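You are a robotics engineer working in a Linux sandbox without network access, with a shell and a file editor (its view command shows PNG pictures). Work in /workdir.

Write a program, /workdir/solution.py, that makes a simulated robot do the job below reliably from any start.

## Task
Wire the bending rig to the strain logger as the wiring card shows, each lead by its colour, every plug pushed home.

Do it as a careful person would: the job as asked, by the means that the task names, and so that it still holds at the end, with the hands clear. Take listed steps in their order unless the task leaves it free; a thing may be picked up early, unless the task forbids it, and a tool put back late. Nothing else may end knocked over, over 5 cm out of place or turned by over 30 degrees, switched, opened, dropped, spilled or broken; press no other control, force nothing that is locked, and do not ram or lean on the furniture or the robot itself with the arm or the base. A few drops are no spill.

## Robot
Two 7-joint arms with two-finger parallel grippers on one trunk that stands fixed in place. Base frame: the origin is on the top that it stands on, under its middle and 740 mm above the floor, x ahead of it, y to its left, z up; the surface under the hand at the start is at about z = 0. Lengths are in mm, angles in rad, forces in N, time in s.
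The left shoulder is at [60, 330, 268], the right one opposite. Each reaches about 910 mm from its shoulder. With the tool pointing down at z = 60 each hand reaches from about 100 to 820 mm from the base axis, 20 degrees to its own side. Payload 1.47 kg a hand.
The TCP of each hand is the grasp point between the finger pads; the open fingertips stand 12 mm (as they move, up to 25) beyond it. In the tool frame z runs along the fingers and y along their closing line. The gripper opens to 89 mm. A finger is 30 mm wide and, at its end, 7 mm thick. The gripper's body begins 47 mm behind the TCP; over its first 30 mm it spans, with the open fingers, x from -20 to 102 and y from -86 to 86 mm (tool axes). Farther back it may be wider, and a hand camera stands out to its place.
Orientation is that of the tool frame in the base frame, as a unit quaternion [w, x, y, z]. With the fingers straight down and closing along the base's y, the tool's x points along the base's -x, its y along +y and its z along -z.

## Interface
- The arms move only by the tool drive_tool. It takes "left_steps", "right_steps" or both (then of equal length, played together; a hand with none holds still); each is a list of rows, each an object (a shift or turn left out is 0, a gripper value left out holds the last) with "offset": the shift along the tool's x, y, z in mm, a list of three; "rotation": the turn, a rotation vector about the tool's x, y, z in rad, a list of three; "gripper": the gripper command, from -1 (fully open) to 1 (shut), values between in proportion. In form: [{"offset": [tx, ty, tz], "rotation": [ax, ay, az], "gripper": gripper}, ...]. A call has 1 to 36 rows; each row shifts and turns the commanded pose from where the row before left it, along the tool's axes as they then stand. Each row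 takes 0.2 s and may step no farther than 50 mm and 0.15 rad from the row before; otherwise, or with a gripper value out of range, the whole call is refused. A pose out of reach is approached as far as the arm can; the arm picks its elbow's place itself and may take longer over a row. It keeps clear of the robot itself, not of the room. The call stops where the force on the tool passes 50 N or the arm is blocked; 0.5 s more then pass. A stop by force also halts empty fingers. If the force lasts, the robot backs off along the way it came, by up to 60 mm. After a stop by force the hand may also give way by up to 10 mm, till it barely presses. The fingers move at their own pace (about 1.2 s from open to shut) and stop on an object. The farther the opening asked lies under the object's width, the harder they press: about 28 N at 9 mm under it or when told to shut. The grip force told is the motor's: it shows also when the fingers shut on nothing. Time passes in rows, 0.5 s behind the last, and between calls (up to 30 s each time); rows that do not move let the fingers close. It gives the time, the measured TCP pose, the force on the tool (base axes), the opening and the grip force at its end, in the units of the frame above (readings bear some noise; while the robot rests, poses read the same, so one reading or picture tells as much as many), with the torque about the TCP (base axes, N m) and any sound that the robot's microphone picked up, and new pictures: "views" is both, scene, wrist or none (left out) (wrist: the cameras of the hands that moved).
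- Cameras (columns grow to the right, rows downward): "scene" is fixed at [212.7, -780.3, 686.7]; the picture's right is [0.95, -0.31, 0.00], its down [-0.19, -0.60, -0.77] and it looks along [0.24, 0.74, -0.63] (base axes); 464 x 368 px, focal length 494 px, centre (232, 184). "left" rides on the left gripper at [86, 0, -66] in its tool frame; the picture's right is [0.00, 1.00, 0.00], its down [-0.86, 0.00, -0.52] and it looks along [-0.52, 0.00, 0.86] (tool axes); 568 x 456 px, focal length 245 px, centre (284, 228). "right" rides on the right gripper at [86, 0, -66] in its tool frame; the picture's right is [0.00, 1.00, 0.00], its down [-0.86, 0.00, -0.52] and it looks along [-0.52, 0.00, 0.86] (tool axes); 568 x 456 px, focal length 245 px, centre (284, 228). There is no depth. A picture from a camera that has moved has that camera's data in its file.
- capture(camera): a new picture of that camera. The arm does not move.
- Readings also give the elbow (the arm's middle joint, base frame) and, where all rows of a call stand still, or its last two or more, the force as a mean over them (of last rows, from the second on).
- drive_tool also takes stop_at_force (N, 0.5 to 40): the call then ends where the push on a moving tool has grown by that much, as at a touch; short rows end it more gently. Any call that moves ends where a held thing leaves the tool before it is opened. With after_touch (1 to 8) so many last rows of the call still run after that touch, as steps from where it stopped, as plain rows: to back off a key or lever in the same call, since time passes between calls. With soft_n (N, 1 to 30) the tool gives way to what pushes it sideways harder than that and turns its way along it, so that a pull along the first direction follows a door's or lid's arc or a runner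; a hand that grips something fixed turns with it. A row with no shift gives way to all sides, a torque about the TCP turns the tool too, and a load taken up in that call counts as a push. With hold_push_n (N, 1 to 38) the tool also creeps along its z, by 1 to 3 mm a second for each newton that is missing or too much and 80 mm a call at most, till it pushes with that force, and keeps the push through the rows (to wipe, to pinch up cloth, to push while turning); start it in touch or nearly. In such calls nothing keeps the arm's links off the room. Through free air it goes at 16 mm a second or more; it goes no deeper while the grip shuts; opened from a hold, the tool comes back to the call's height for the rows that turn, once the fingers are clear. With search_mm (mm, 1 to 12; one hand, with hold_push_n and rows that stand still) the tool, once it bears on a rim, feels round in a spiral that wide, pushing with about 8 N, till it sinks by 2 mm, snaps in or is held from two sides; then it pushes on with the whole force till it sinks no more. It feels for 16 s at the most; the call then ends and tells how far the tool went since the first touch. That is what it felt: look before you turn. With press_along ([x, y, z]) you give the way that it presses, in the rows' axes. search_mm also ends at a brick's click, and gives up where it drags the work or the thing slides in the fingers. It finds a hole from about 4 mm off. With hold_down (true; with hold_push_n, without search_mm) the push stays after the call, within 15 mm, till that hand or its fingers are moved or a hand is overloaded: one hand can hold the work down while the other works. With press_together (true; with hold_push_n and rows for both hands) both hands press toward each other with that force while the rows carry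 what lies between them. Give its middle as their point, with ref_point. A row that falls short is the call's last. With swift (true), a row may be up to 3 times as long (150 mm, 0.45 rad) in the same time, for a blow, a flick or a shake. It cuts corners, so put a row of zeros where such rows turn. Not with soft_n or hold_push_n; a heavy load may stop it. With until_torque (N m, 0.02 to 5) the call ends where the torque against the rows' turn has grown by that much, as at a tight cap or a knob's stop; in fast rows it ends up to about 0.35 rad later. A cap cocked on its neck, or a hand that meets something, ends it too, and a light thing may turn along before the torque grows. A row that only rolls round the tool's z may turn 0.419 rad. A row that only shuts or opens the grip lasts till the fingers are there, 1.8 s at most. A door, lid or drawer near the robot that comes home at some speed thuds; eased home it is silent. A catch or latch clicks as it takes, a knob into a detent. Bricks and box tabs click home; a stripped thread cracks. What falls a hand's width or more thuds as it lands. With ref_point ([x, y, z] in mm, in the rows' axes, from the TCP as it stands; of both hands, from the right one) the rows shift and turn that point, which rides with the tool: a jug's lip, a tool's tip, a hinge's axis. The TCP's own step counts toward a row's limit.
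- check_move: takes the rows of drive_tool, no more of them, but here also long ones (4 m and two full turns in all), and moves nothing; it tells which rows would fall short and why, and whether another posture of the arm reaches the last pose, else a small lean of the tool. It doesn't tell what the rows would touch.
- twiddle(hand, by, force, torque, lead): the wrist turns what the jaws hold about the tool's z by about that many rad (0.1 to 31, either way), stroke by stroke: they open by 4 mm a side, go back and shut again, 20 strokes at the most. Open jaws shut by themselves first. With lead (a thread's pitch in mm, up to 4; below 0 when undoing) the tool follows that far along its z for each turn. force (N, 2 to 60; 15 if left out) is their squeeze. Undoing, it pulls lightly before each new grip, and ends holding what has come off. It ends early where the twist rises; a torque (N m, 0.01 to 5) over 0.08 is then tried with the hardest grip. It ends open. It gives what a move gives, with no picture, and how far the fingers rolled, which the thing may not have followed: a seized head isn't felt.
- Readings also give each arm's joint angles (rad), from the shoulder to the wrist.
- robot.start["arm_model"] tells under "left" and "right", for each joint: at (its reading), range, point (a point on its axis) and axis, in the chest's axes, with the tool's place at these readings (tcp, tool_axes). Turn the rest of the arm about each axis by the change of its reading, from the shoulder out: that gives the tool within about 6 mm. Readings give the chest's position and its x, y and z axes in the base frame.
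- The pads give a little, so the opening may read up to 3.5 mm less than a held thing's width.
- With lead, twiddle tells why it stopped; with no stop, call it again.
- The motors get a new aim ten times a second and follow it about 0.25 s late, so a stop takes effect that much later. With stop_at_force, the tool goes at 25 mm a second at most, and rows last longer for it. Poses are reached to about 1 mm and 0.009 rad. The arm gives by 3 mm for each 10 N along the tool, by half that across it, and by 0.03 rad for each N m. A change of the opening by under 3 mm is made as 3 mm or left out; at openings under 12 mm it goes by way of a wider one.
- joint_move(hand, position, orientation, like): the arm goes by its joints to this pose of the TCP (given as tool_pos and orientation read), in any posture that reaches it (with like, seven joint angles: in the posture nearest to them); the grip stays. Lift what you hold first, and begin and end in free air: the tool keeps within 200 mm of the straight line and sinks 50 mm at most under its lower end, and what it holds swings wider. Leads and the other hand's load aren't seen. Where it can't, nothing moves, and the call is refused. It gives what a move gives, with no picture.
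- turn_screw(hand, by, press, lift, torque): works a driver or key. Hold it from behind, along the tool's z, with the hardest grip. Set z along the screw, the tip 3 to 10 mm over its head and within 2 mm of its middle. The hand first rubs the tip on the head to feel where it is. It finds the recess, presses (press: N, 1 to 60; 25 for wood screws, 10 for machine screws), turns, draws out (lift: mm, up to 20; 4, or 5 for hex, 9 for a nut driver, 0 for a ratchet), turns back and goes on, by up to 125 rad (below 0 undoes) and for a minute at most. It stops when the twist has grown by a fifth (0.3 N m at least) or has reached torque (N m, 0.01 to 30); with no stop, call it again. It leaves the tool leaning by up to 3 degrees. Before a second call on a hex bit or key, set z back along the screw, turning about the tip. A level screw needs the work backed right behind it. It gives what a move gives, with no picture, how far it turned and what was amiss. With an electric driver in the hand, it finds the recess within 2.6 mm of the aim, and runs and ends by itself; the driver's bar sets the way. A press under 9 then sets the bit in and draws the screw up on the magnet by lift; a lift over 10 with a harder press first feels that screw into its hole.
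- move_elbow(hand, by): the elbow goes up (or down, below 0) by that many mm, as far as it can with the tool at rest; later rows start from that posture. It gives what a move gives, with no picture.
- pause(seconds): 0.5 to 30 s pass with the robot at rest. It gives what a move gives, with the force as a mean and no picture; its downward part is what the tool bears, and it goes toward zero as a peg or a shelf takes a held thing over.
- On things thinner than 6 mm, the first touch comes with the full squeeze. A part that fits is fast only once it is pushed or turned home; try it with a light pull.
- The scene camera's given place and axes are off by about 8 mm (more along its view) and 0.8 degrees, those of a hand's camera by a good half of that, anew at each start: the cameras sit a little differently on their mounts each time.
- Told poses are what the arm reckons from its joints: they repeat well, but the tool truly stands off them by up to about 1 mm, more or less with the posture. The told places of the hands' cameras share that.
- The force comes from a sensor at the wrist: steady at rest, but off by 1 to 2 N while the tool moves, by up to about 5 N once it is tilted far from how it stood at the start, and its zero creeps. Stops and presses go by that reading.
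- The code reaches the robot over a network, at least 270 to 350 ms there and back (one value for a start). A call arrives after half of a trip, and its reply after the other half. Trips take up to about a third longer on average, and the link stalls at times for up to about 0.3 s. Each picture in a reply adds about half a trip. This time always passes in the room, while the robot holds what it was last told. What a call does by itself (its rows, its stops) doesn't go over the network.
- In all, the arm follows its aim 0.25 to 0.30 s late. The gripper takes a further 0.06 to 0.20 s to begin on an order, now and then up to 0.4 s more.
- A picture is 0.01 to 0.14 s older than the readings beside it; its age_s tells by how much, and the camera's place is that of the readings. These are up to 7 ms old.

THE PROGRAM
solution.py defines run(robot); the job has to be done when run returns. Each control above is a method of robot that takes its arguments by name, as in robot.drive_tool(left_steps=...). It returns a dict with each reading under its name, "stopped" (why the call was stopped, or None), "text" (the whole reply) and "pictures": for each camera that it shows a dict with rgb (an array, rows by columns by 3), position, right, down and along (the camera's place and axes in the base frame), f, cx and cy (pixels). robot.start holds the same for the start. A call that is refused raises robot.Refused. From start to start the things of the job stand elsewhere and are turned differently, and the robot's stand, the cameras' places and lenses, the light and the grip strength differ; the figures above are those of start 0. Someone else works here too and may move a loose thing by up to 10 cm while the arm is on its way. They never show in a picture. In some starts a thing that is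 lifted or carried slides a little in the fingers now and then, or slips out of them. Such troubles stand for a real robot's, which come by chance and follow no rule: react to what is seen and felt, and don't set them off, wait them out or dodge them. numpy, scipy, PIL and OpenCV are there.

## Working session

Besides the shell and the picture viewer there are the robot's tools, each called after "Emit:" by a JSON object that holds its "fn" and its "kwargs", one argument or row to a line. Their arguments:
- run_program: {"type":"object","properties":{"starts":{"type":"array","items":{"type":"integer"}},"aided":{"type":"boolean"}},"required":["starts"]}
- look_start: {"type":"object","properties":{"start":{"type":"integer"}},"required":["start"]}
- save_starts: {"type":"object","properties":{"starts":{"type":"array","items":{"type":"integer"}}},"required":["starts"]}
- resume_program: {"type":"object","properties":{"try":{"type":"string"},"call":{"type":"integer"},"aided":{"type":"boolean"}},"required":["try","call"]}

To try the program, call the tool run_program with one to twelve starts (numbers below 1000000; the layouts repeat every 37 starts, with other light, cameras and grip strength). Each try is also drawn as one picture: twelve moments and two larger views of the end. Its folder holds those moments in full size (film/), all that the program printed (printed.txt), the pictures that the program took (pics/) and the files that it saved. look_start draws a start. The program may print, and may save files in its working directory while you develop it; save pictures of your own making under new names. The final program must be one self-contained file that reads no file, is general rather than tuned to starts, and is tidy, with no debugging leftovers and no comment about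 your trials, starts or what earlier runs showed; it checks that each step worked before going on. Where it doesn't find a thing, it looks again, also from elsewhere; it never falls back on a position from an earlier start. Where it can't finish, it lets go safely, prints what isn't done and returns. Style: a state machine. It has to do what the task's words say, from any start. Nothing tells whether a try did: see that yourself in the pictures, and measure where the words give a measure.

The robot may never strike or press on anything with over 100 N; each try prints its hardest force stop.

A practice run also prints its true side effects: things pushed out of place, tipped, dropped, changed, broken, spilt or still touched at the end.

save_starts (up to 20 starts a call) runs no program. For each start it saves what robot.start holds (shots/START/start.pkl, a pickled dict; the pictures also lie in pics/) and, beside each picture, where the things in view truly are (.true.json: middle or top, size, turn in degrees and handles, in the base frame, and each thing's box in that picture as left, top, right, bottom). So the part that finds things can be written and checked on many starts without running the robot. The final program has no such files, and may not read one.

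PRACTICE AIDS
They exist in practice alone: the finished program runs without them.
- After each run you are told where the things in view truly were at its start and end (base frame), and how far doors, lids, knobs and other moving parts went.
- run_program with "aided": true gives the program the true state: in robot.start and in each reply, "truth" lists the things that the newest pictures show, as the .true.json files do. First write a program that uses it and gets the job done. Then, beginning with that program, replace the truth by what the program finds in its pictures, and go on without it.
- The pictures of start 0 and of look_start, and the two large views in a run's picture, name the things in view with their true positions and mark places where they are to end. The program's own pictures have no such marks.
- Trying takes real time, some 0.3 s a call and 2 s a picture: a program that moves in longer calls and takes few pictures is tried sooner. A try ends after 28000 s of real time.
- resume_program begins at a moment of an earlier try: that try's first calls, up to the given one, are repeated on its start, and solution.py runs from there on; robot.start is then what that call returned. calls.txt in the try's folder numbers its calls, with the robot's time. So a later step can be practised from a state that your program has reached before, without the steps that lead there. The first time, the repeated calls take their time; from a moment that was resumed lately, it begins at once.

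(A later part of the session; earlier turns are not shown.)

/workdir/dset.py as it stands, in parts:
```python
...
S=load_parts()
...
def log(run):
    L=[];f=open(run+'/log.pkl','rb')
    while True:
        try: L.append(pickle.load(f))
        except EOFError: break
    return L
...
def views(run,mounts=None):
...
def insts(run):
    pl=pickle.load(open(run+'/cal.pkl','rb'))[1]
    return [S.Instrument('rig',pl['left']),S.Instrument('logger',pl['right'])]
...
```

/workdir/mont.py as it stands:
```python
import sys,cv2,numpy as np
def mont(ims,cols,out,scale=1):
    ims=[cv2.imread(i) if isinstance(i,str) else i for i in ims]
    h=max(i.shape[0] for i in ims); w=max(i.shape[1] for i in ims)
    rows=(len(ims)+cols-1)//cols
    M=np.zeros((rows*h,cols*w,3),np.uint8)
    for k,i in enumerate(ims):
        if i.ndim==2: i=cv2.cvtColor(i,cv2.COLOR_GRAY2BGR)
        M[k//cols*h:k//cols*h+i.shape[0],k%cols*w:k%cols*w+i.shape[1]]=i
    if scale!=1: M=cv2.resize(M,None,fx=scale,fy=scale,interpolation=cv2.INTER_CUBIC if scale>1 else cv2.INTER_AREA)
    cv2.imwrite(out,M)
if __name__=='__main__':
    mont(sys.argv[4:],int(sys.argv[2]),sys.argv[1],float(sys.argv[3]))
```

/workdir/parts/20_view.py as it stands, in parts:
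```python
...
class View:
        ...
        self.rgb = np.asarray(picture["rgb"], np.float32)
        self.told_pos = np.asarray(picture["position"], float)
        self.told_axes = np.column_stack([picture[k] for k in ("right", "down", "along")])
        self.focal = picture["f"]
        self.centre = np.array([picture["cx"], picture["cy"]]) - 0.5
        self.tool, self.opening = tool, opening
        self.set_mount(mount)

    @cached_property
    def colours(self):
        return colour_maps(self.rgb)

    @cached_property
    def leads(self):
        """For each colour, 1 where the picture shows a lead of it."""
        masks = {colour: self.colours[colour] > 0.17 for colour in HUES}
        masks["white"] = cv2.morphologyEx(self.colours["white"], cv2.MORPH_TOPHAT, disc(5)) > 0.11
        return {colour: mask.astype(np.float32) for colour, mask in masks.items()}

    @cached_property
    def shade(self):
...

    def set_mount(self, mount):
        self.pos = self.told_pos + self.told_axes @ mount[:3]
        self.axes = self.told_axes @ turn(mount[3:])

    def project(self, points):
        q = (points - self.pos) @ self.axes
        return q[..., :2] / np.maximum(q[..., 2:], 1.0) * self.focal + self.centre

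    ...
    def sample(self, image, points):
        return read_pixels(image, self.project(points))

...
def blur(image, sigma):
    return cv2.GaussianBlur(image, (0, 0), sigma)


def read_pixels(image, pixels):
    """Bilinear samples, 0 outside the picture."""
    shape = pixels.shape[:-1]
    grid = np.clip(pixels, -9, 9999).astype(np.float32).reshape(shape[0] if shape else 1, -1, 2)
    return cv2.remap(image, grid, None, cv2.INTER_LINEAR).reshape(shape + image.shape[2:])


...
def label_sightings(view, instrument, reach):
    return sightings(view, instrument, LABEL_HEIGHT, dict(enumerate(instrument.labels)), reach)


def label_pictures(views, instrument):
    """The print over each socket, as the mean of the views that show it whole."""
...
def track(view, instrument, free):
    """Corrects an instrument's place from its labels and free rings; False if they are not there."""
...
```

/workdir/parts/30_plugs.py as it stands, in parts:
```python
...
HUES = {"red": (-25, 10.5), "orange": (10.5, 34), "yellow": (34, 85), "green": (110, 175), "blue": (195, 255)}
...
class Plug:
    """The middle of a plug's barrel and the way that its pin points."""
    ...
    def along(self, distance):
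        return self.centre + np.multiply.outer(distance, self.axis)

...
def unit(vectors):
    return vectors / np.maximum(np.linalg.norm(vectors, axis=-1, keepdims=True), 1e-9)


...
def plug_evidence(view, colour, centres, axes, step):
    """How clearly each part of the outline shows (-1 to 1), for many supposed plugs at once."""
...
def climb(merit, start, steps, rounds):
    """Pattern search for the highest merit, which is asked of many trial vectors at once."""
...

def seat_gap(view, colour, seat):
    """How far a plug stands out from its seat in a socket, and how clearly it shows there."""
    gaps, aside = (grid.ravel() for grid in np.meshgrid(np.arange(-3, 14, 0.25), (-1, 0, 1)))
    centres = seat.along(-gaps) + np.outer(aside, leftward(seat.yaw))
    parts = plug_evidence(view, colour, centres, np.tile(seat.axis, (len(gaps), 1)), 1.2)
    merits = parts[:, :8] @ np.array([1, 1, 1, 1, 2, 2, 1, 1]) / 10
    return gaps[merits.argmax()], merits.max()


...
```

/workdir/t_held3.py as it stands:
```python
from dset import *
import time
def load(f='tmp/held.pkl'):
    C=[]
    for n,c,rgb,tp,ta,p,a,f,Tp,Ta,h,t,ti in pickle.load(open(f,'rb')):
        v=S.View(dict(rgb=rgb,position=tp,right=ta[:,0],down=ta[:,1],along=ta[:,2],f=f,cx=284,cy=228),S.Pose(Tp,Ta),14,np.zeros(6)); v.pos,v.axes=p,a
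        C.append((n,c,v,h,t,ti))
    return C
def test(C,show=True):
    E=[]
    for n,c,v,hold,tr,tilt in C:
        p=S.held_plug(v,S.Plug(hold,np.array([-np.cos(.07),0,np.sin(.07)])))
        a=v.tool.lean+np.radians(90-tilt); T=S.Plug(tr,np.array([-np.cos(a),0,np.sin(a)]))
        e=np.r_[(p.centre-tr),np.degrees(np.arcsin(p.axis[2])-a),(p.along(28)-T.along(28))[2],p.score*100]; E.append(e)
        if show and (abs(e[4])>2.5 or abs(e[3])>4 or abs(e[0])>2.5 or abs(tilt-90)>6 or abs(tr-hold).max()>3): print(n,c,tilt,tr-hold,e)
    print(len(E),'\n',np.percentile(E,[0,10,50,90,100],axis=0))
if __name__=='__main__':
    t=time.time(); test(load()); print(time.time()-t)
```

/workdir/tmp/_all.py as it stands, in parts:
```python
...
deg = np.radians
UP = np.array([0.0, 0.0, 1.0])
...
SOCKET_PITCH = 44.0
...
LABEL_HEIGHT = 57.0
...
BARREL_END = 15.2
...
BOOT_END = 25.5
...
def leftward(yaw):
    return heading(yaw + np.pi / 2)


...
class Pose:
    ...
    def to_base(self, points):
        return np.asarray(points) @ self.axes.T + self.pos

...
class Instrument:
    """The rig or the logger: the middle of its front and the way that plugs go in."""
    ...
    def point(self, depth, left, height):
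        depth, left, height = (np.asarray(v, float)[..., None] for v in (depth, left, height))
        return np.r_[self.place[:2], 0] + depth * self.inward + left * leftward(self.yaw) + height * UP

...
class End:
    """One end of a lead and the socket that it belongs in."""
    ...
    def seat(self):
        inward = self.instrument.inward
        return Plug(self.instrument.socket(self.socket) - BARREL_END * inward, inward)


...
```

Emit:
{"fn": "resume_program", "kwargs": {
  "try": "012_start5",
  "call": 154,
  "aided": true
}}

```text
start 5: the program ran to its end; ended at 301 s after 10 calls; force stops 0; side effects: bl orange a is still touched; bl orange b is still touched; picture: runs/017_start5/film.png
truly, at the start (base frame, mm): green lead middle [334.0, -13.0, 4.0]; green plug middle [336.0, 252.0, 7.0], turned -170.0 degrees; green plug middle [333.0, -278.0, 7.0], turned 2.0 degrees; red lead middle [200.0, -48.0, 3.0]; red plug middle [182.0, -312.0, 7.0], turned -5.0 degrees; yellow lead middle [329.0, -119.0, 3.0]; yellow plug middle [400.0, 136.0, 7.0], turned 164.0 degrees; yellow plug middle [260.0, -375.0, 7.0], turned -14.0 degrees; blue lead middle [297.0, -20.0, 4.0]; blue plug middle [296.0, 245.0, 7.0], turned 0.0 degrees; blue plug middle [296.0, -285.0, 7.0], turned -178.0 degrees; white lead middle [382.0, -90.0, 4.0]; white plug middle [352.0, 173.0, 7.0], turned -175.0 degrees; white plug middle [414.0, -354.0, 7.0], turned 6.0 degrees; orange lead middle [315.0, 85.0, 3.0]; orange plug middle [356.0, 347.0, 7.0], turned -7.0 degrees
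truly, at the end (base frame, mm): green lead middle [306.0, -14.0, 7.0]; green plug middle [312.0, -278.0, 7.0], turned -173.0 degrees; red lead middle [200.0, -48.0, 3.0]; red plug middle [182.0, -312.0, 7.0], turned -5.0 degrees; yellow lead middle [296.0, -73.0, 6.0]; yellow plug middle [271.0, -332.0, 7.0], turned 165.0 degrees; blue lead middle [292.0, -25.0, 5.0]; blue plug middle [299.0, -289.0, 7.0], turned -173.0 degrees; white lead middle [331.0, -90.0, 16.0]; white plug middle [436.0, 84.0, 40.0], turned 90.0 degrees; white plug middle [437.0, -266.0, 40.0], turned 89.0 degrees; orange lead middle [303.0, -65.0, 31.0]; orange plug middle [436.0, 40.0, 40.0], turned 168.0 degrees; orange plug middle [394.0, -220.0, 90.0], turned 97.0 degrees; bending rig middle [499.0, 151.0, 90.0], turned -90.0 degrees; strain logger middle [512.0, -157.0, 55.0], turned -91.0 degrees
```

Emit:
{"fn": "resume_program", "kwargs": {
  "try": "012_start12",
  "call": 136,
  "aided": true
}}

```text
start 12: the program ran to its end; ended at 245 s after 10 calls; force stops 0; side effects: bl blue a is still touched; bl blue b is still touched; picture: runs/018_start12/film.png
truly, at the start (base frame, mm): green lead middle [298.0, -137.0, 3.0]; green plug middle [334.0, 125.0, 7.0], turned -8.0 degrees; green plug middle [261.0, -399.0, 7.0], turned -8.0 degrees; red lead middle [219.0, -83.0, 4.0]; red plug middle [216.0, 172.0, 7.0], turned 161.0 degrees; red plug middle [221.0, -342.0, 7.0], turned -10.0 degrees; yellow lead middle [431.0, -46.0, 3.0]; yellow plug middle [451.0, 219.0, 7.0], turned 176.0 degrees; yellow plug middle [413.0, -310.0, 7.0], turned -5.0 degrees; blue lead middle [375.0, -201.0, 4.0]; blue plug middle [423.0, 41.0, 7.0], turned 19.0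 degrees; blue plug middle [307.0, -446.0, 7.0], turned -178.0 degrees; white lead middle [367.0, -83.0, 3.0]; white plug middle [386.0, 171.0, 7.0], turned 163.0 degrees; white plug middle [372.0, -335.0, 7.0], turned -23.0 degrees; orange lead middle [222.0, -30.0, 3.0]
truly, at the end (base frame, mm): green lead middle [296.0, -137.0, 3.0]; green plug middle [334.0, 125.0, 7.0], turned -8.0 degrees; green plug middle [259.0, -399.0, 7.0], turned -3.0 degrees; red lead middle [216.0, -78.0, 4.0]; red plug middle [214.0, 181.0, 7.0], turned -16.0 degrees; red plug middle [220.0, -339.0, 7.0], turned 166.0 degrees; yellow lead middle [412.0, 0.0, 7.0]; yellow plug middle [374.0, 244.0, 9.0], turned -8.0 degrees; yellow plug middle [344.0, -243.0, 7.0], turned 173.0 degrees; blue lead middle [320.0, -37.0, 31.0]; blue plug middle [474.0, 88.0, 40.0], turned 116.0 degrees; blue plug middle [404.0, -180.0, 89.0], turned -46.0 degrees; white lead middle [356.0, -77.0, 3.0]; white plug middle [386.0, 178.0, 7.0], turned 158.0 degrees; white plug middle [345.0, -331.0, 7.0], turned -22.0 degrees; orange lead middle [222.0, -30.0, 3.0]
```

```bash
cd /workdir && cut -c1-300 runs/017_start5/out.txt runs/018_start12/out.txt
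```

```text
[4 293] search [ 9.3 -0.  -0.2] [-1.5  0.8  0.6] [[4.9, -0.2, 0.0]] ['left_mean force', 'right_mean force', 'the left tool went since the first touch'] 
[5 294]  cmd [3.  0.  0.8] tip [ 9.3 -0.  -0.3] rot [ 0.7  0.4 -0.1] F [-5.7  1.   1.2] T [ 19. -38.   6.] 
[6 296]  cmd [6.  0.2 1.8] tip [ 9.3  0.  -0.2] rot [ 0.8  0.7 -0.3] F [-10.    0.6   1.5] T [ 9. 13.  1.] 
[7 297]  cmd [9.  0.3 2.9] tip [ 9.5  0.  -0.3] rot [ 0.9  1.  -0.3] F [-14.7   1.    2.3] T [91. -2. 27.] 
[8 299]  cmd [12.   0.5  4.2] tip [ 9.8  0.1 -0.2] rot [ 1.   1.2 -0.4] F [-17.2   1.3   2.2] T [105.  21.  27.] 
[9 300] heard snap
[9 300]  cmd [15.   0.8  5.4] tip [14.4  0.2 -0.3] rot [ 0.9  1.2 -0.5] F [-14.   -1.   -1.6] T [103. -21.  31.] snap
[10 300] [('white plug', [436.0, 84.0, 40.0], 90.0), ('white plug', [437.0, -266.0, 40.0], 89.0), ('orange plug', [436.0, 40.0, 40.0], 168.0), ('orange plug', [394.0, -220.0, 90.0], 97.0), ('bending rig', [499.0, 151.0, 90.0], -90.0)] [434.8  40.7  40.4]
[10 300] END real 65 cpu 0
[4 238] search [ 9.2  0.1 -0.5] [-1.3  0.1  0.4] [[4.9, -0.1, 0.0]] ['left_mean force', 'right_mean force', 'the left tool went since the first touch'] 
[5 239]  cmd [3.  0.  0.8] tip [ 9.2  0.2 -0.4] rot [0.6 0.5 0. ] F [-6.   0.9  1.4] T [ 41. -71.  19.] 
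[6 240]  cmd [6.  0.2 1.9] tip [ 9.2  0.2 -0.3] rot [0.7 0.6 0. ] F [-10.6   2.    3.3] T [ 11. -91.   4.] 
[7 242]  cmd [9.  0.6 3.3] tip [ 9.4 -0.1 -0.5] rot [ 0.7  1.2 -0.2] F [-15.3   1.5   1.8] T [ 21. -89.  10.] 
[8 243]  cmd [12.   0.9  4.5] tip [10.1  0.4 -0.4] rot [ 0.8  1.4 -0.3] F [-16.9   0.6   0.8] T [ 34. -84.   8.] 
[9 245] heard snap
[9 245]  cmd [15.   1.   5.5] tip [14.   0.3 -0.5] rot [ 0.7  1.5 -0.3] F [-15.4   0.5  -0.1] T [ -26. -118.    3.] snap
[10 245] [('blue plug', [474.0, 88.0, 40.0], 116.0), ('blue plug', [404.0, -180.0, 89.0], -46.0)] [473.3  88.3  40.3]
[10 245] END real 36 cpu 1
```

```bash
cd /workdir; python3 - <<'E'
from dset import *
from mont import mont
ims=[]
for r in ('runs/012_start5','runs/012_start0'):
    for d in views(r):
        if d['tag']=='inspect':
            print(d['k'],[(t['name'][:3],t['centre'],t.get('tilt')) for t in d['truth'] if 'plug' in t['name'] and t['centre'][2]>30 and abs(t['centre'][1]-d['view'].pos[1])<70])
            ims.append((255*(d['view'].rgb[40:290,120:450,::-1]/255)**.7).astype(np.uint8))
mont(ims[:8],4,'tmp/m.png',1.2)
E
```

```text
476 [('gre', [434.0, 260.0, 40.0], 91), ('red', [435.0, 216.0, 40.0], 89), ('yel', [434.0, 172.0, 40.0], 90)]
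478 [('blu', [436.0, 128.0, 40.0], 90), ('whi', [436.0, 84.0, 40.0], 91)]
480 [('yel', [439.0, -178.0, 40.0], 90), ('whi', [437.0, -266.0, 40.0], 90)]
483 [('gre', [441.0, -90.0, 40.0], 91), ('red', [441.0, -46.0, 40.0], 89), ('blu', [440.0, -134.0, 40.0], 90)]
907 [('gre', [447.0, 273.0, 40.0], 90), ('red', [443.0, 229.0, 40.0], 89), ('yel', [441.0, 185.0, 40.0], 90)]
909 [('whi', [435.0, 97.0, 40.0], 91)]
911 [('whi', [441.0, -282.0, 40.0], 91)]
914 [('red', [432.0, -62.0, 40.0], 90)]
```

View /workdir/tmp/m.png

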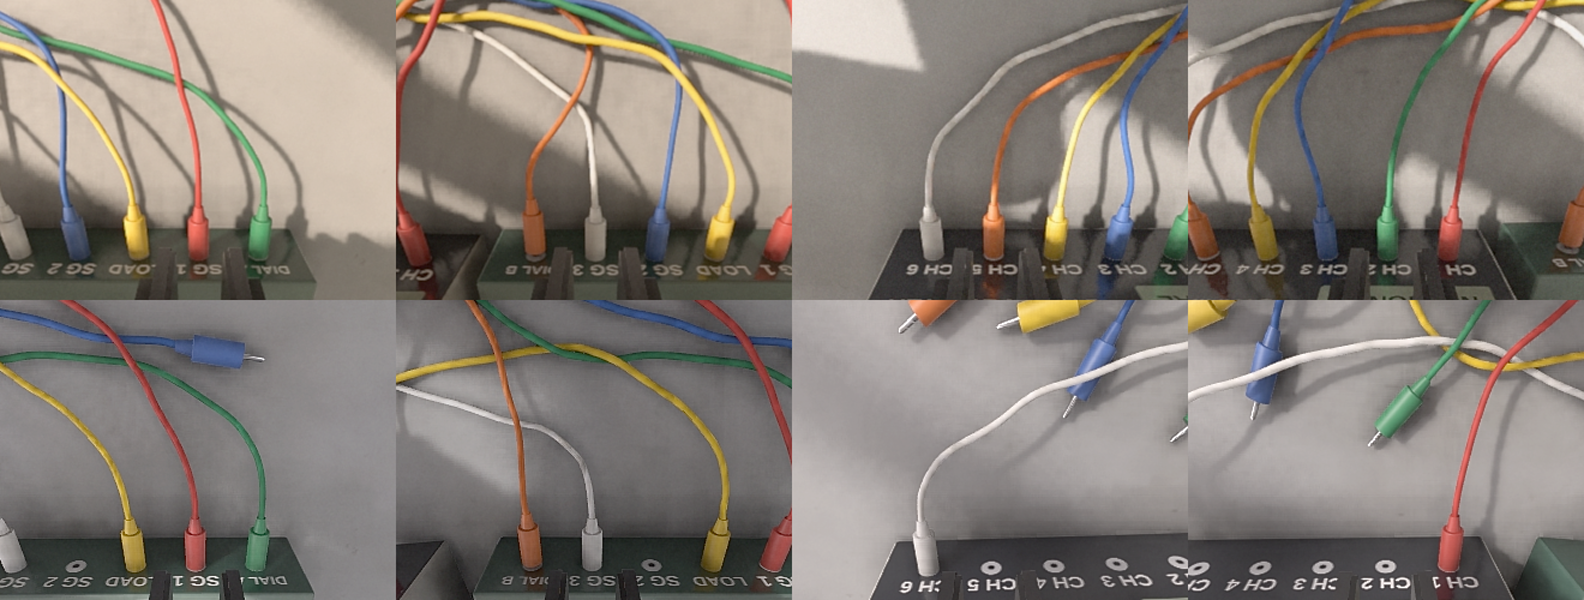

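```bash
cd /workdir && python3 - <<'E'
s=open('parts/30_plugs.py').read()
s=s[:s.index('def seat_gap')]+'''def rim_merit(view, centres, axes, step=0.8):
    """How well edges in the picture match the rims of barrel and boot, for supposed plugs seen from behind."""
    top, flanks = np.linspace(-75, 75, 16), np.r_[np.linspace(95, 135, 8), np.linspace(-135, -95, 8)]
    angles = deg([top, top, flanks, top, top])[..., None]
    stations = np.array([BARREL_END, -BARREL_END, -BARREL_END, -BARREL_END, -BOOT_END])[:, None, None]
    radii = np.array([7, 6.9, 6.35, 4.6, 3])[:, None, None]
    centres, axes = centres[:, None, None], axes[..., None, None, :]
    sideways = unit(np.cross(axes, centres - view.pos))
    facing = np.cross(axes, sideways)
    rim, onward = (view.project(centres + stations * axes + radii * (np.sin(a) * sideways + np.cos(a) * facing))
                   for a in (angles, angles + 0.01))
    normal = unit(onward - rim)[..., ::-1] * [step, -step]
    edge = np.linalg.norm(read_pixels(view.logs, rim + normal) - read_pixels(view.logs, rim - normal), axis=-1)
    return (edge / (edge + 0.3)).mean(axis=2) @ [0.3, 0.2, 0.25, 0.12, 0.13]


def plug_colour(view, plug):
    """The colour of a plug, from the well-lit ends of its barrel and boot."""
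    points = plug.along(np.array([-25.0, -23.0, 11.0, 13.0])) + np.outer([2, 2, 6, 6], UP)
    shares = {colour: view.sample(view.colours[colour], points).mean() for colour in HUES}
    return max(shares, key=shares.get) if max(shares.values()) > 0.13 else "white"


def socketed_plug(view, seat):
    """The plug in a socket, where it stands out from its seat if it is not home."""
    gaps, aside = (grid.ravel() for grid in np.meshgrid(np.arange(-3, 12, 0.25), np.arange(-1.5, 2, 0.5)))
    centres = seat.along(-gaps) + np.outer(aside, leftward(seat.yaw))
    merits = rim_merit(view, centres, seat.axis)
    return Plug(centres[merits.argmax()], seat.axis, merits.max())


def held_plug(view, expected):
    """The plug between the fingers, in the tool frame; it may have slid or tipped since it was taken."""
    def placed(trials):
        pitch = trials[..., 3]
        return trials[..., :3], np.stack([-np.cos(pitch), 0 * pitch, np.sin(pitch)], axis=-1)

    def merit(trials, step=0.8):
        centres, axes = placed(trials)
        strain = np.log1p(((trials - start) / [1.5, 1, 1.5, deg(4)]) ** 2).sum(axis=1)
        return rim_merit(view, view.tool.to_base(centres), axes @ view.tool.axes.T, step) - 0.012 * strain

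    start = np.r_[expected.centre, np.arcsin(expected.axis[2])]
    trials = start + list(itertools.product(np.arange(-15, 16, 1.5), [0], range(-6, 6), deg(range(-15, 25, 3))))
    rough = trials[np.argsort(-merit(trials, 1.2))[:8]]
    best, score = max((climb(merit, trial, (0.7, 0.4, 0.5, deg(2)), 25) for trial in rough), key=lambda fit: fit[1])
    return Plug(*placed(best), score)
'''
open('parts/30_plugs.py','w').write(s)
s=open('parts/20_view.py').read()
s=s.replace('''    def set_mount(self''','''    @cached_property
    def logs(self):
        return blur(np.log(self.rgb + 15), 0.6)

    def set_mount(self''')
s+='''

def relocate(view, instrument, free):
    """Finds an instrument that has been moved, by its row of labels; False if they are not there."""
    pitch = int(SOCKET_PITCH)
    row = np.hstack([cv2.resize((label - label.mean()) / (label.std() + 1e-6), (pitch, 17), interpolation=cv2.INTER_AREA)
                     for label in instrument.labels])
    left, height = np.meshgrid(np.arange(271.5, -272, -1), LABEL_HEIGHT + np.arange(8, -9, -1))
    fits = []
    for yaw, depth in itertools.product(deg(np.arange(-20, 21, 1.5)), np.arange(-120, 121, 2.5)):
        trial = Instrument("", instrument.place + [0, 0, yaw])
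        points = trial.point(depth, left, height)
        strip = view.sample(view.shade, points)
        strip = (blur(strip, 1) - blur(strip, 6)) * (view.sample(view.unhidden, points) > 0.99)
        match = cv2.matchTemplate(np.tanh(strip), row, cv2.TM_CCORR)[0]
        middle = trial.point(depth, left[0, match.argmax()] - (row.shape[1] - 1) / 2, 0)
        fits.append((match.max(), np.r_[middle[:2], trial.yaw]))
    moved = Instrument(instrument.kind, max(fits, key=lambda fit: fit[0])[1], instrument.labels)
    found = len(label_sightings(view, moved, 6)) >= 2 and track(view, moved, free) and track(view, moved, free)
    if found:
        instrument.place = moved.place
    return found
'''
open('parts/20_view.py','w').write(s)
E
cat > t_insp.py <<'E'
from dset import *
import time
def setup(r):
    V=views(r); I=insts(r)
    kc=[d['k'] for d in V if d['tag'].startswith('card')][0]
    for h,i in zip(S.HANDS,I):
        vs=[d['view'] for d in V if d['hand']==h and 0<d['k']<kc][-7:]
        i.labels=S.label_pictures(vs,i)
    return V,dict(zip(S.HANDS,I))
SOCK=dict(green=(0,1),red=(1,0),yellow=(2,3),blue=(3,2),white=(4,5),orange=(5,4))
if __name__=='__main__':
  for r in sys.argv[1:]:
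    V,I=setup(r)
    for d in V:
        if d['tag']=='inspect':
            i=I[d['hand']]; v=d['view']; old=i.place; t=time.time()
            j=S.Instrument(i.kind,i.place+[60,-70,.1],i.labels); ok2=S.relocate(v,j,[]); t=time.time()-t
            ok=S.track(v,i,[]) or S.relocate(v,i,[])*2
            out=[]
            for c,s in SOCK.items():
                e=S.End(c,i,s[d['hand']=='right'],d['hand'])
                if abs(e.seat().centre[1]-v.pos[1])<70:
                    p=S.socketed_plug(v,e.seat()); out.append('%s/%s %.1f %.2f'%(c[0],S.plug_colour(v,p)[0],(e.seat().centre-p.centre)@p.axis,p.score))
            print(r[-2:],d['k'],ok,(i.place-old)*[1,1,57],ok2,(j.place-i.place)*[1,1,57],'%.1f'%t,out)
E
python3 t_insp.py runs/012_start{0,1,5,12}; python3 - <<'E'
from t_held3 import *
C=load(); test(C,False)
for n,c,v,hold,tr,tilt in C:
    p=S.held_plug(v,S.Plug(hold,np.array([-np.cos(.07),0,np.sin(.07)]))); q=S.plug_colour(v,S.Plug(v.tool.to_base(p.centre),v.tool.axes@p.axis))
    if q!=c: print(n,c,q)
E
```

```text
t0 907 2 [-4.4  3.9 -3.1] True [-0. -0.  0.] 5.7 ['g/g 0.2 0.71', 'r/r 0.2 0.68', 'y/y -0.2 0.71']
t0 909 True [-0.1  0.2  0.1] True [ 0. -0.  0.] 5.8 ['b/w -0.8 0.39', 'w/w 0.3 0.65', 'o/o 3.0 0.62']
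t0 911 2 [13.9 -9.7  6.1] True [ 0. -0.  0.] 5.5 ['y/w -1.0 0.39', 'w/w 0.3 0.47', 'o/w -1.2 0.39']
t0 914 True [-0.3 -0.2  0. ] True [  1.9 -43.9  -0.2] 5.6 ['g/w -1.5 0.37', 'r/r -0.3 0.62', 'b/w -1.2 0.39']
t1 463 True [ 0.2  0.2 -0.1] True [-0. -0.  0.] 5.7 ['g/g 0.0 0.67', 'r/r 1.0 0.67', 'y/y 0.0 0.70']
t1 465 True [-0.  -0.1  0.1] True [ 0. -0.  0.] 5.6 ['b/b -0.3 0.63', 'w/w 0.0 0.64', 'o/o 0.0 0.69']
t1 467 2 [27.2 -4.2  2.2] True [-0.  0. -0.] 5.5 ['y/y -0.3 0.56', 'w/w 0.5 0.53', 'o/o 0.0 0.53']
t1 470 True [ 0.5  0.1 -0.1] True [ 0.  0. -0.] 5.7 ['g/g 0.2 0.46', 'r/r -0.0 0.54', 'b/b 0.0 0.48']
t5 476 True [ 0.1 -0.2  0.1] True [-0.  0. -0.] 5.7 ['g/g 0.0 0.51', 'r/r -0.3 0.55', 'y/y 1.0 0.55']
t5 478 True [ 0.4  0.  -0. ] True [-0.   0.  -0.1] 5.7 ['b/b -0.3 0.44', 'w/w 0.0 0.55', 'o/o 6.0 0.54']
t5 480 True [0.8 0.8 0.2] True [0. 0. 0.] 5.6 ['y/y 0.5 0.50', 'w/w 0.5 0.54', 'o/o 0.5 0.57']
t5 483 True [-0.2 -1.  -0.1] True [ 0. -0. -0.] 5.7 ['g/g -1.2 0.50', 'r/r -0.7 0.58', 'b/b -0.2 0.50']
12 1036 2 [-8.8 -7.5 -1.2] True [-0.  0.  0.] 5.6 ['g/g -0.2 0.59', 'r/r -0.2 0.58', 'y/y -0.2 0.60']
12 1038 True [ 0.6 -0.4  0. ] True [ 0. -0.  0.] 5.6 ['b/b 2.3 0.52', 'w/w -0.5 0.35', 'o/o 0.2 0.60']
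12 1040 2 [17.   8.6 -7.2] True [-0.  0. -0.] 5.6 ['y/w -1.5 0.37', 'w/w 0.3 0.50', 'o/w -1.0 0.36']
12 1043 True [ 0.1  0.2 -0. ] True [ 0. -0. -0.] 5.5 ['g/g 0.3 0.60', 'r/w 0.8 0.43', 'b/w 0.3 0.37']
61 
 [[-2.1 -1.3 -3.9 -2.4 -2.5 45.6]
 [-1.2 -0.8 -0.4 -1.2 -0.7 49.9]
 [ 0.   0.1  0.3 -0.1  0.3 55.6]
 [ 0.6  0.9  0.9  0.9  0.9 60.8]
 [ 4.5  1.4  1.5  2.7  1.2 63.7]]
```

```bash
cd /workdir && python3 - <<'E'
s=open('parts/20_view.py').read()
s=s[:s.index('def relocate')]+'''def relocate(view, instrument, free):
    """Finds an instrument that has been moved, by its row of labels; False if they are not there."""
    row = np.hstack([cv2.resize((label - label.mean()) / (label.std() + 1e-6), (int(SOCKET_PITCH), 17),
                                interpolation=cv2.INTER_AREA) for label in instrument.labels])
    left, height = np.meshgrid(np.arange(271.5, -272, -1), LABEL_HEIGHT + np.arange(8, -9, -1))

    def along_front(place, depth):
        trial = Instrument("", place)
        points = trial.point(depth, left, height)
        strip = view.sample(view.shade, points)
        strip = (blur(strip, 1) - blur(strip, 6)) * (view.sample(view.unhidden, points) > 0.99)
        match = cv2.matchTemplate(np.tanh(strip), row, cv2.TM_CCORR)[0]
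        middle = trial.point(depth, left[0, match.argmax()] - (row.shape[1] - 1) / 2, 0)
        return match.max(), *middle[:2], trial.yaw

    rough = max(along_front(instrument.place + [0, 0, yaw], depth)
                for yaw in deg(np.arange(-20, 21, 2)) for depth in np.arange(-120, 121, 3))
    moved = Instrument(instrument.kind, np.array(rough[1:]), instrument.labels)
    if not (track(view, moved, free) and track(view, moved, free)):
        return False
    moved.place = np.array(along_front(moved.place, 0)[1:])     # the rough fit may be one socket off
    if len(label_sightings(view, moved, 4)) < 2 or not track(view, moved, free):
        return False
    instrument.place = moved.place
    return True
'''
open('parts/20_view.py','w').write(s)
s=open('parts/30_plugs.py').read()
a=s.index('def socketed_plug'); b=s.index('def held_plug')
s=s[:a]+'''def socketed_plug(view, colour, seat):
    """The plug in a socket, which stands out from its seat if it is not home; None if there is none."""
    gaps, aside = (grid.ravel() for grid in np.meshgrid(np.arange(-3, 12, 0.25), np.arange(-1.5, 2, 0.5)))
    centres = seat.along(-gaps) + np.outer(aside, leftward(seat.yaw))
    centre = centres[rim_merit(view, centres, seat.axis).argmax()]
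    score = plug_evidence(view, colour, centre[None], seat.axis[None], 1.2)[0, :8].mean()
    return Plug(centre, seat.axis, score) if score > 0.3 else None


'''+s[b:]
open('parts/30_plugs.py','w').write(s)
s=open('t_insp.py').read()
s=s.replace("p=S.socketed_plug(v,e.seat()); out.append('%s/%s %.1f %.2f'%(c[0],S.plug_colour(v,p)[0],(e.seat().centre-p.centre)@p.axis,p.score))","p=S.socketed_plug(v,c,e.seat()); out.append('%s %.1f %.2f'%(c[0],(e.seat().centre-p.centre)@p.axis,p.score) if p else c[0]+' -')")
s+='''
    n=0
    for d in V:
        if d['tag'].startswith('held') and n<5:
            n+=1; i=I[d['hand']]; v=d['view']; js=[S.Instrument(i.kind,i.place+o,i.labels) for o in ([60,-70,.1],[-40,50,-.1])]
            print(d['k'],[(S.relocate(v,j,range(6)),j.place*[1,1,57]) for j in js])
'''
open('t_insp.py','w').write(s)
E
python3 t_insp.py runs/012_start{0,12}; awk -F'[][ ]' '$2>=714 && $2<=736' runs/012_start12/out.txt | grep -v "PIC survey\|seen [gro]" | cut -c1-170
```

```text
t0 907 2 [-4.4  3.9 -3.1] True [ 0.  0. -0.] 3.6 ['g 0.0 0.66', 'r 0.3 0.82', 'y -0.3 0.80']
t0 909 True [-0.1  0.2  0.1] True [ 0. -0.  0.] 3.4 ['b -', 'w 0.2 0.75', 'o 3.2 0.81']
t0 911 2 [13.9 -9.7  6.1] True [-0.  0. -0.] 3.4 ['y -', 'w 0.2 0.63', 'o -']
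t0 914 True [-0.3 -0.2  0. ] True [-0.  0.  0.] 3.3 ['g -', 'r -0.3 0.80', 'b -']
147 [(True, array([457.8, 158.6,  -0.8])), (True, array([457.8, 158.6,  -0.8]))]
154 [(True, array([ 435.4, -162.4,   -3.5])), (True, array([ 435.4, -162.4,   -3.5]))]
198 [(True, array([458.2, 158.2,  -0.9])), (True, array([458.2, 158.2,  -0.9]))]
205 [(True, array([ 437.7, -161. ,   -4.6])), (True, array([ 437.7, -161. ,   -4.6]))]
247 [(True, array([457.8, 158.2,  -0.8])), (True, array([457.8, 158.2,  -0.8]))]
12 1036 2 [-8.8 -7.5 -1.2] True [-0.  0.  0.] 3.5 ['g -0.2 0.64', 'r -0.2 0.81', 'y -0.2 0.79']
12 1038 True [ 0.6 -0.4  0. ] True [ 0. -0. -0.] 3.6 ['b 2.2 0.77', 'w -', 'o 0.3 0.81']
12 1040 2 [17.   8.6 -7.3] True [ 0. -0.  0.] 3.8 ['y -', 'w 0.2 0.65', 'o -']
12 1043 True [ 0.1  0.2 -0. ] True [ 0.  0. -0.] 3.4 ['g 0.3 0.71', 'r -', 'b -']
136 [(True, array([486. , 110.8,   4.1])), (True, array([486. , 110.8,   4.1]))]
284 [(True, array([486. , 110.5,   4.1])), (True, array([486. , 110.5,   4.1]))]
296 [(True, array([ 457.6, -210.1,   -8.2])), (True, array([ 457.6, -210.1,   -8.2]))]
319 [(True, array([485.9, 111. ,   4.1])), (True, array([485.9, 111. ,   4.1]))]
328 [(True, array([ 457.5, -210. ,   -8.1])), (True, array([ 457.5, -210. ,   -8.1]))]
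[714 1437] STATE PUT_DOWN
[718 1447] STATE CARRY
[718 1447] STATE SURVEY
[721 1450] seen yellow [(426, -3, 48, 81)]
[721 1450] STATE CHOOSE
[722 1450] choose yellow right ('left', 26, np.float64(3.32)) 68.27
[722 1450] STATE PICK
[725 1458] PIC close yellow left [(array([-0.1, -1.4]), -2, 78)]
[727 1465] down yellow left barrel cost 3.01 touched True off [0.8 0.2 3.4] [1.5 0.4 1. ] z 7.0
[729 1468] gap 14.0 [ 1.3 -0.2  1.2] 31.3
[729 1468] STATE CARRY
[731 1474] STOP stopped in row 10 (left hand): the force on the tool passed its limit at 55 N (the readings are from after the stop); the commande
[732 1475] LOST left yellow 2.8
[734 1479] STATE CARRY
[734 1479] STATE SURVEY
```

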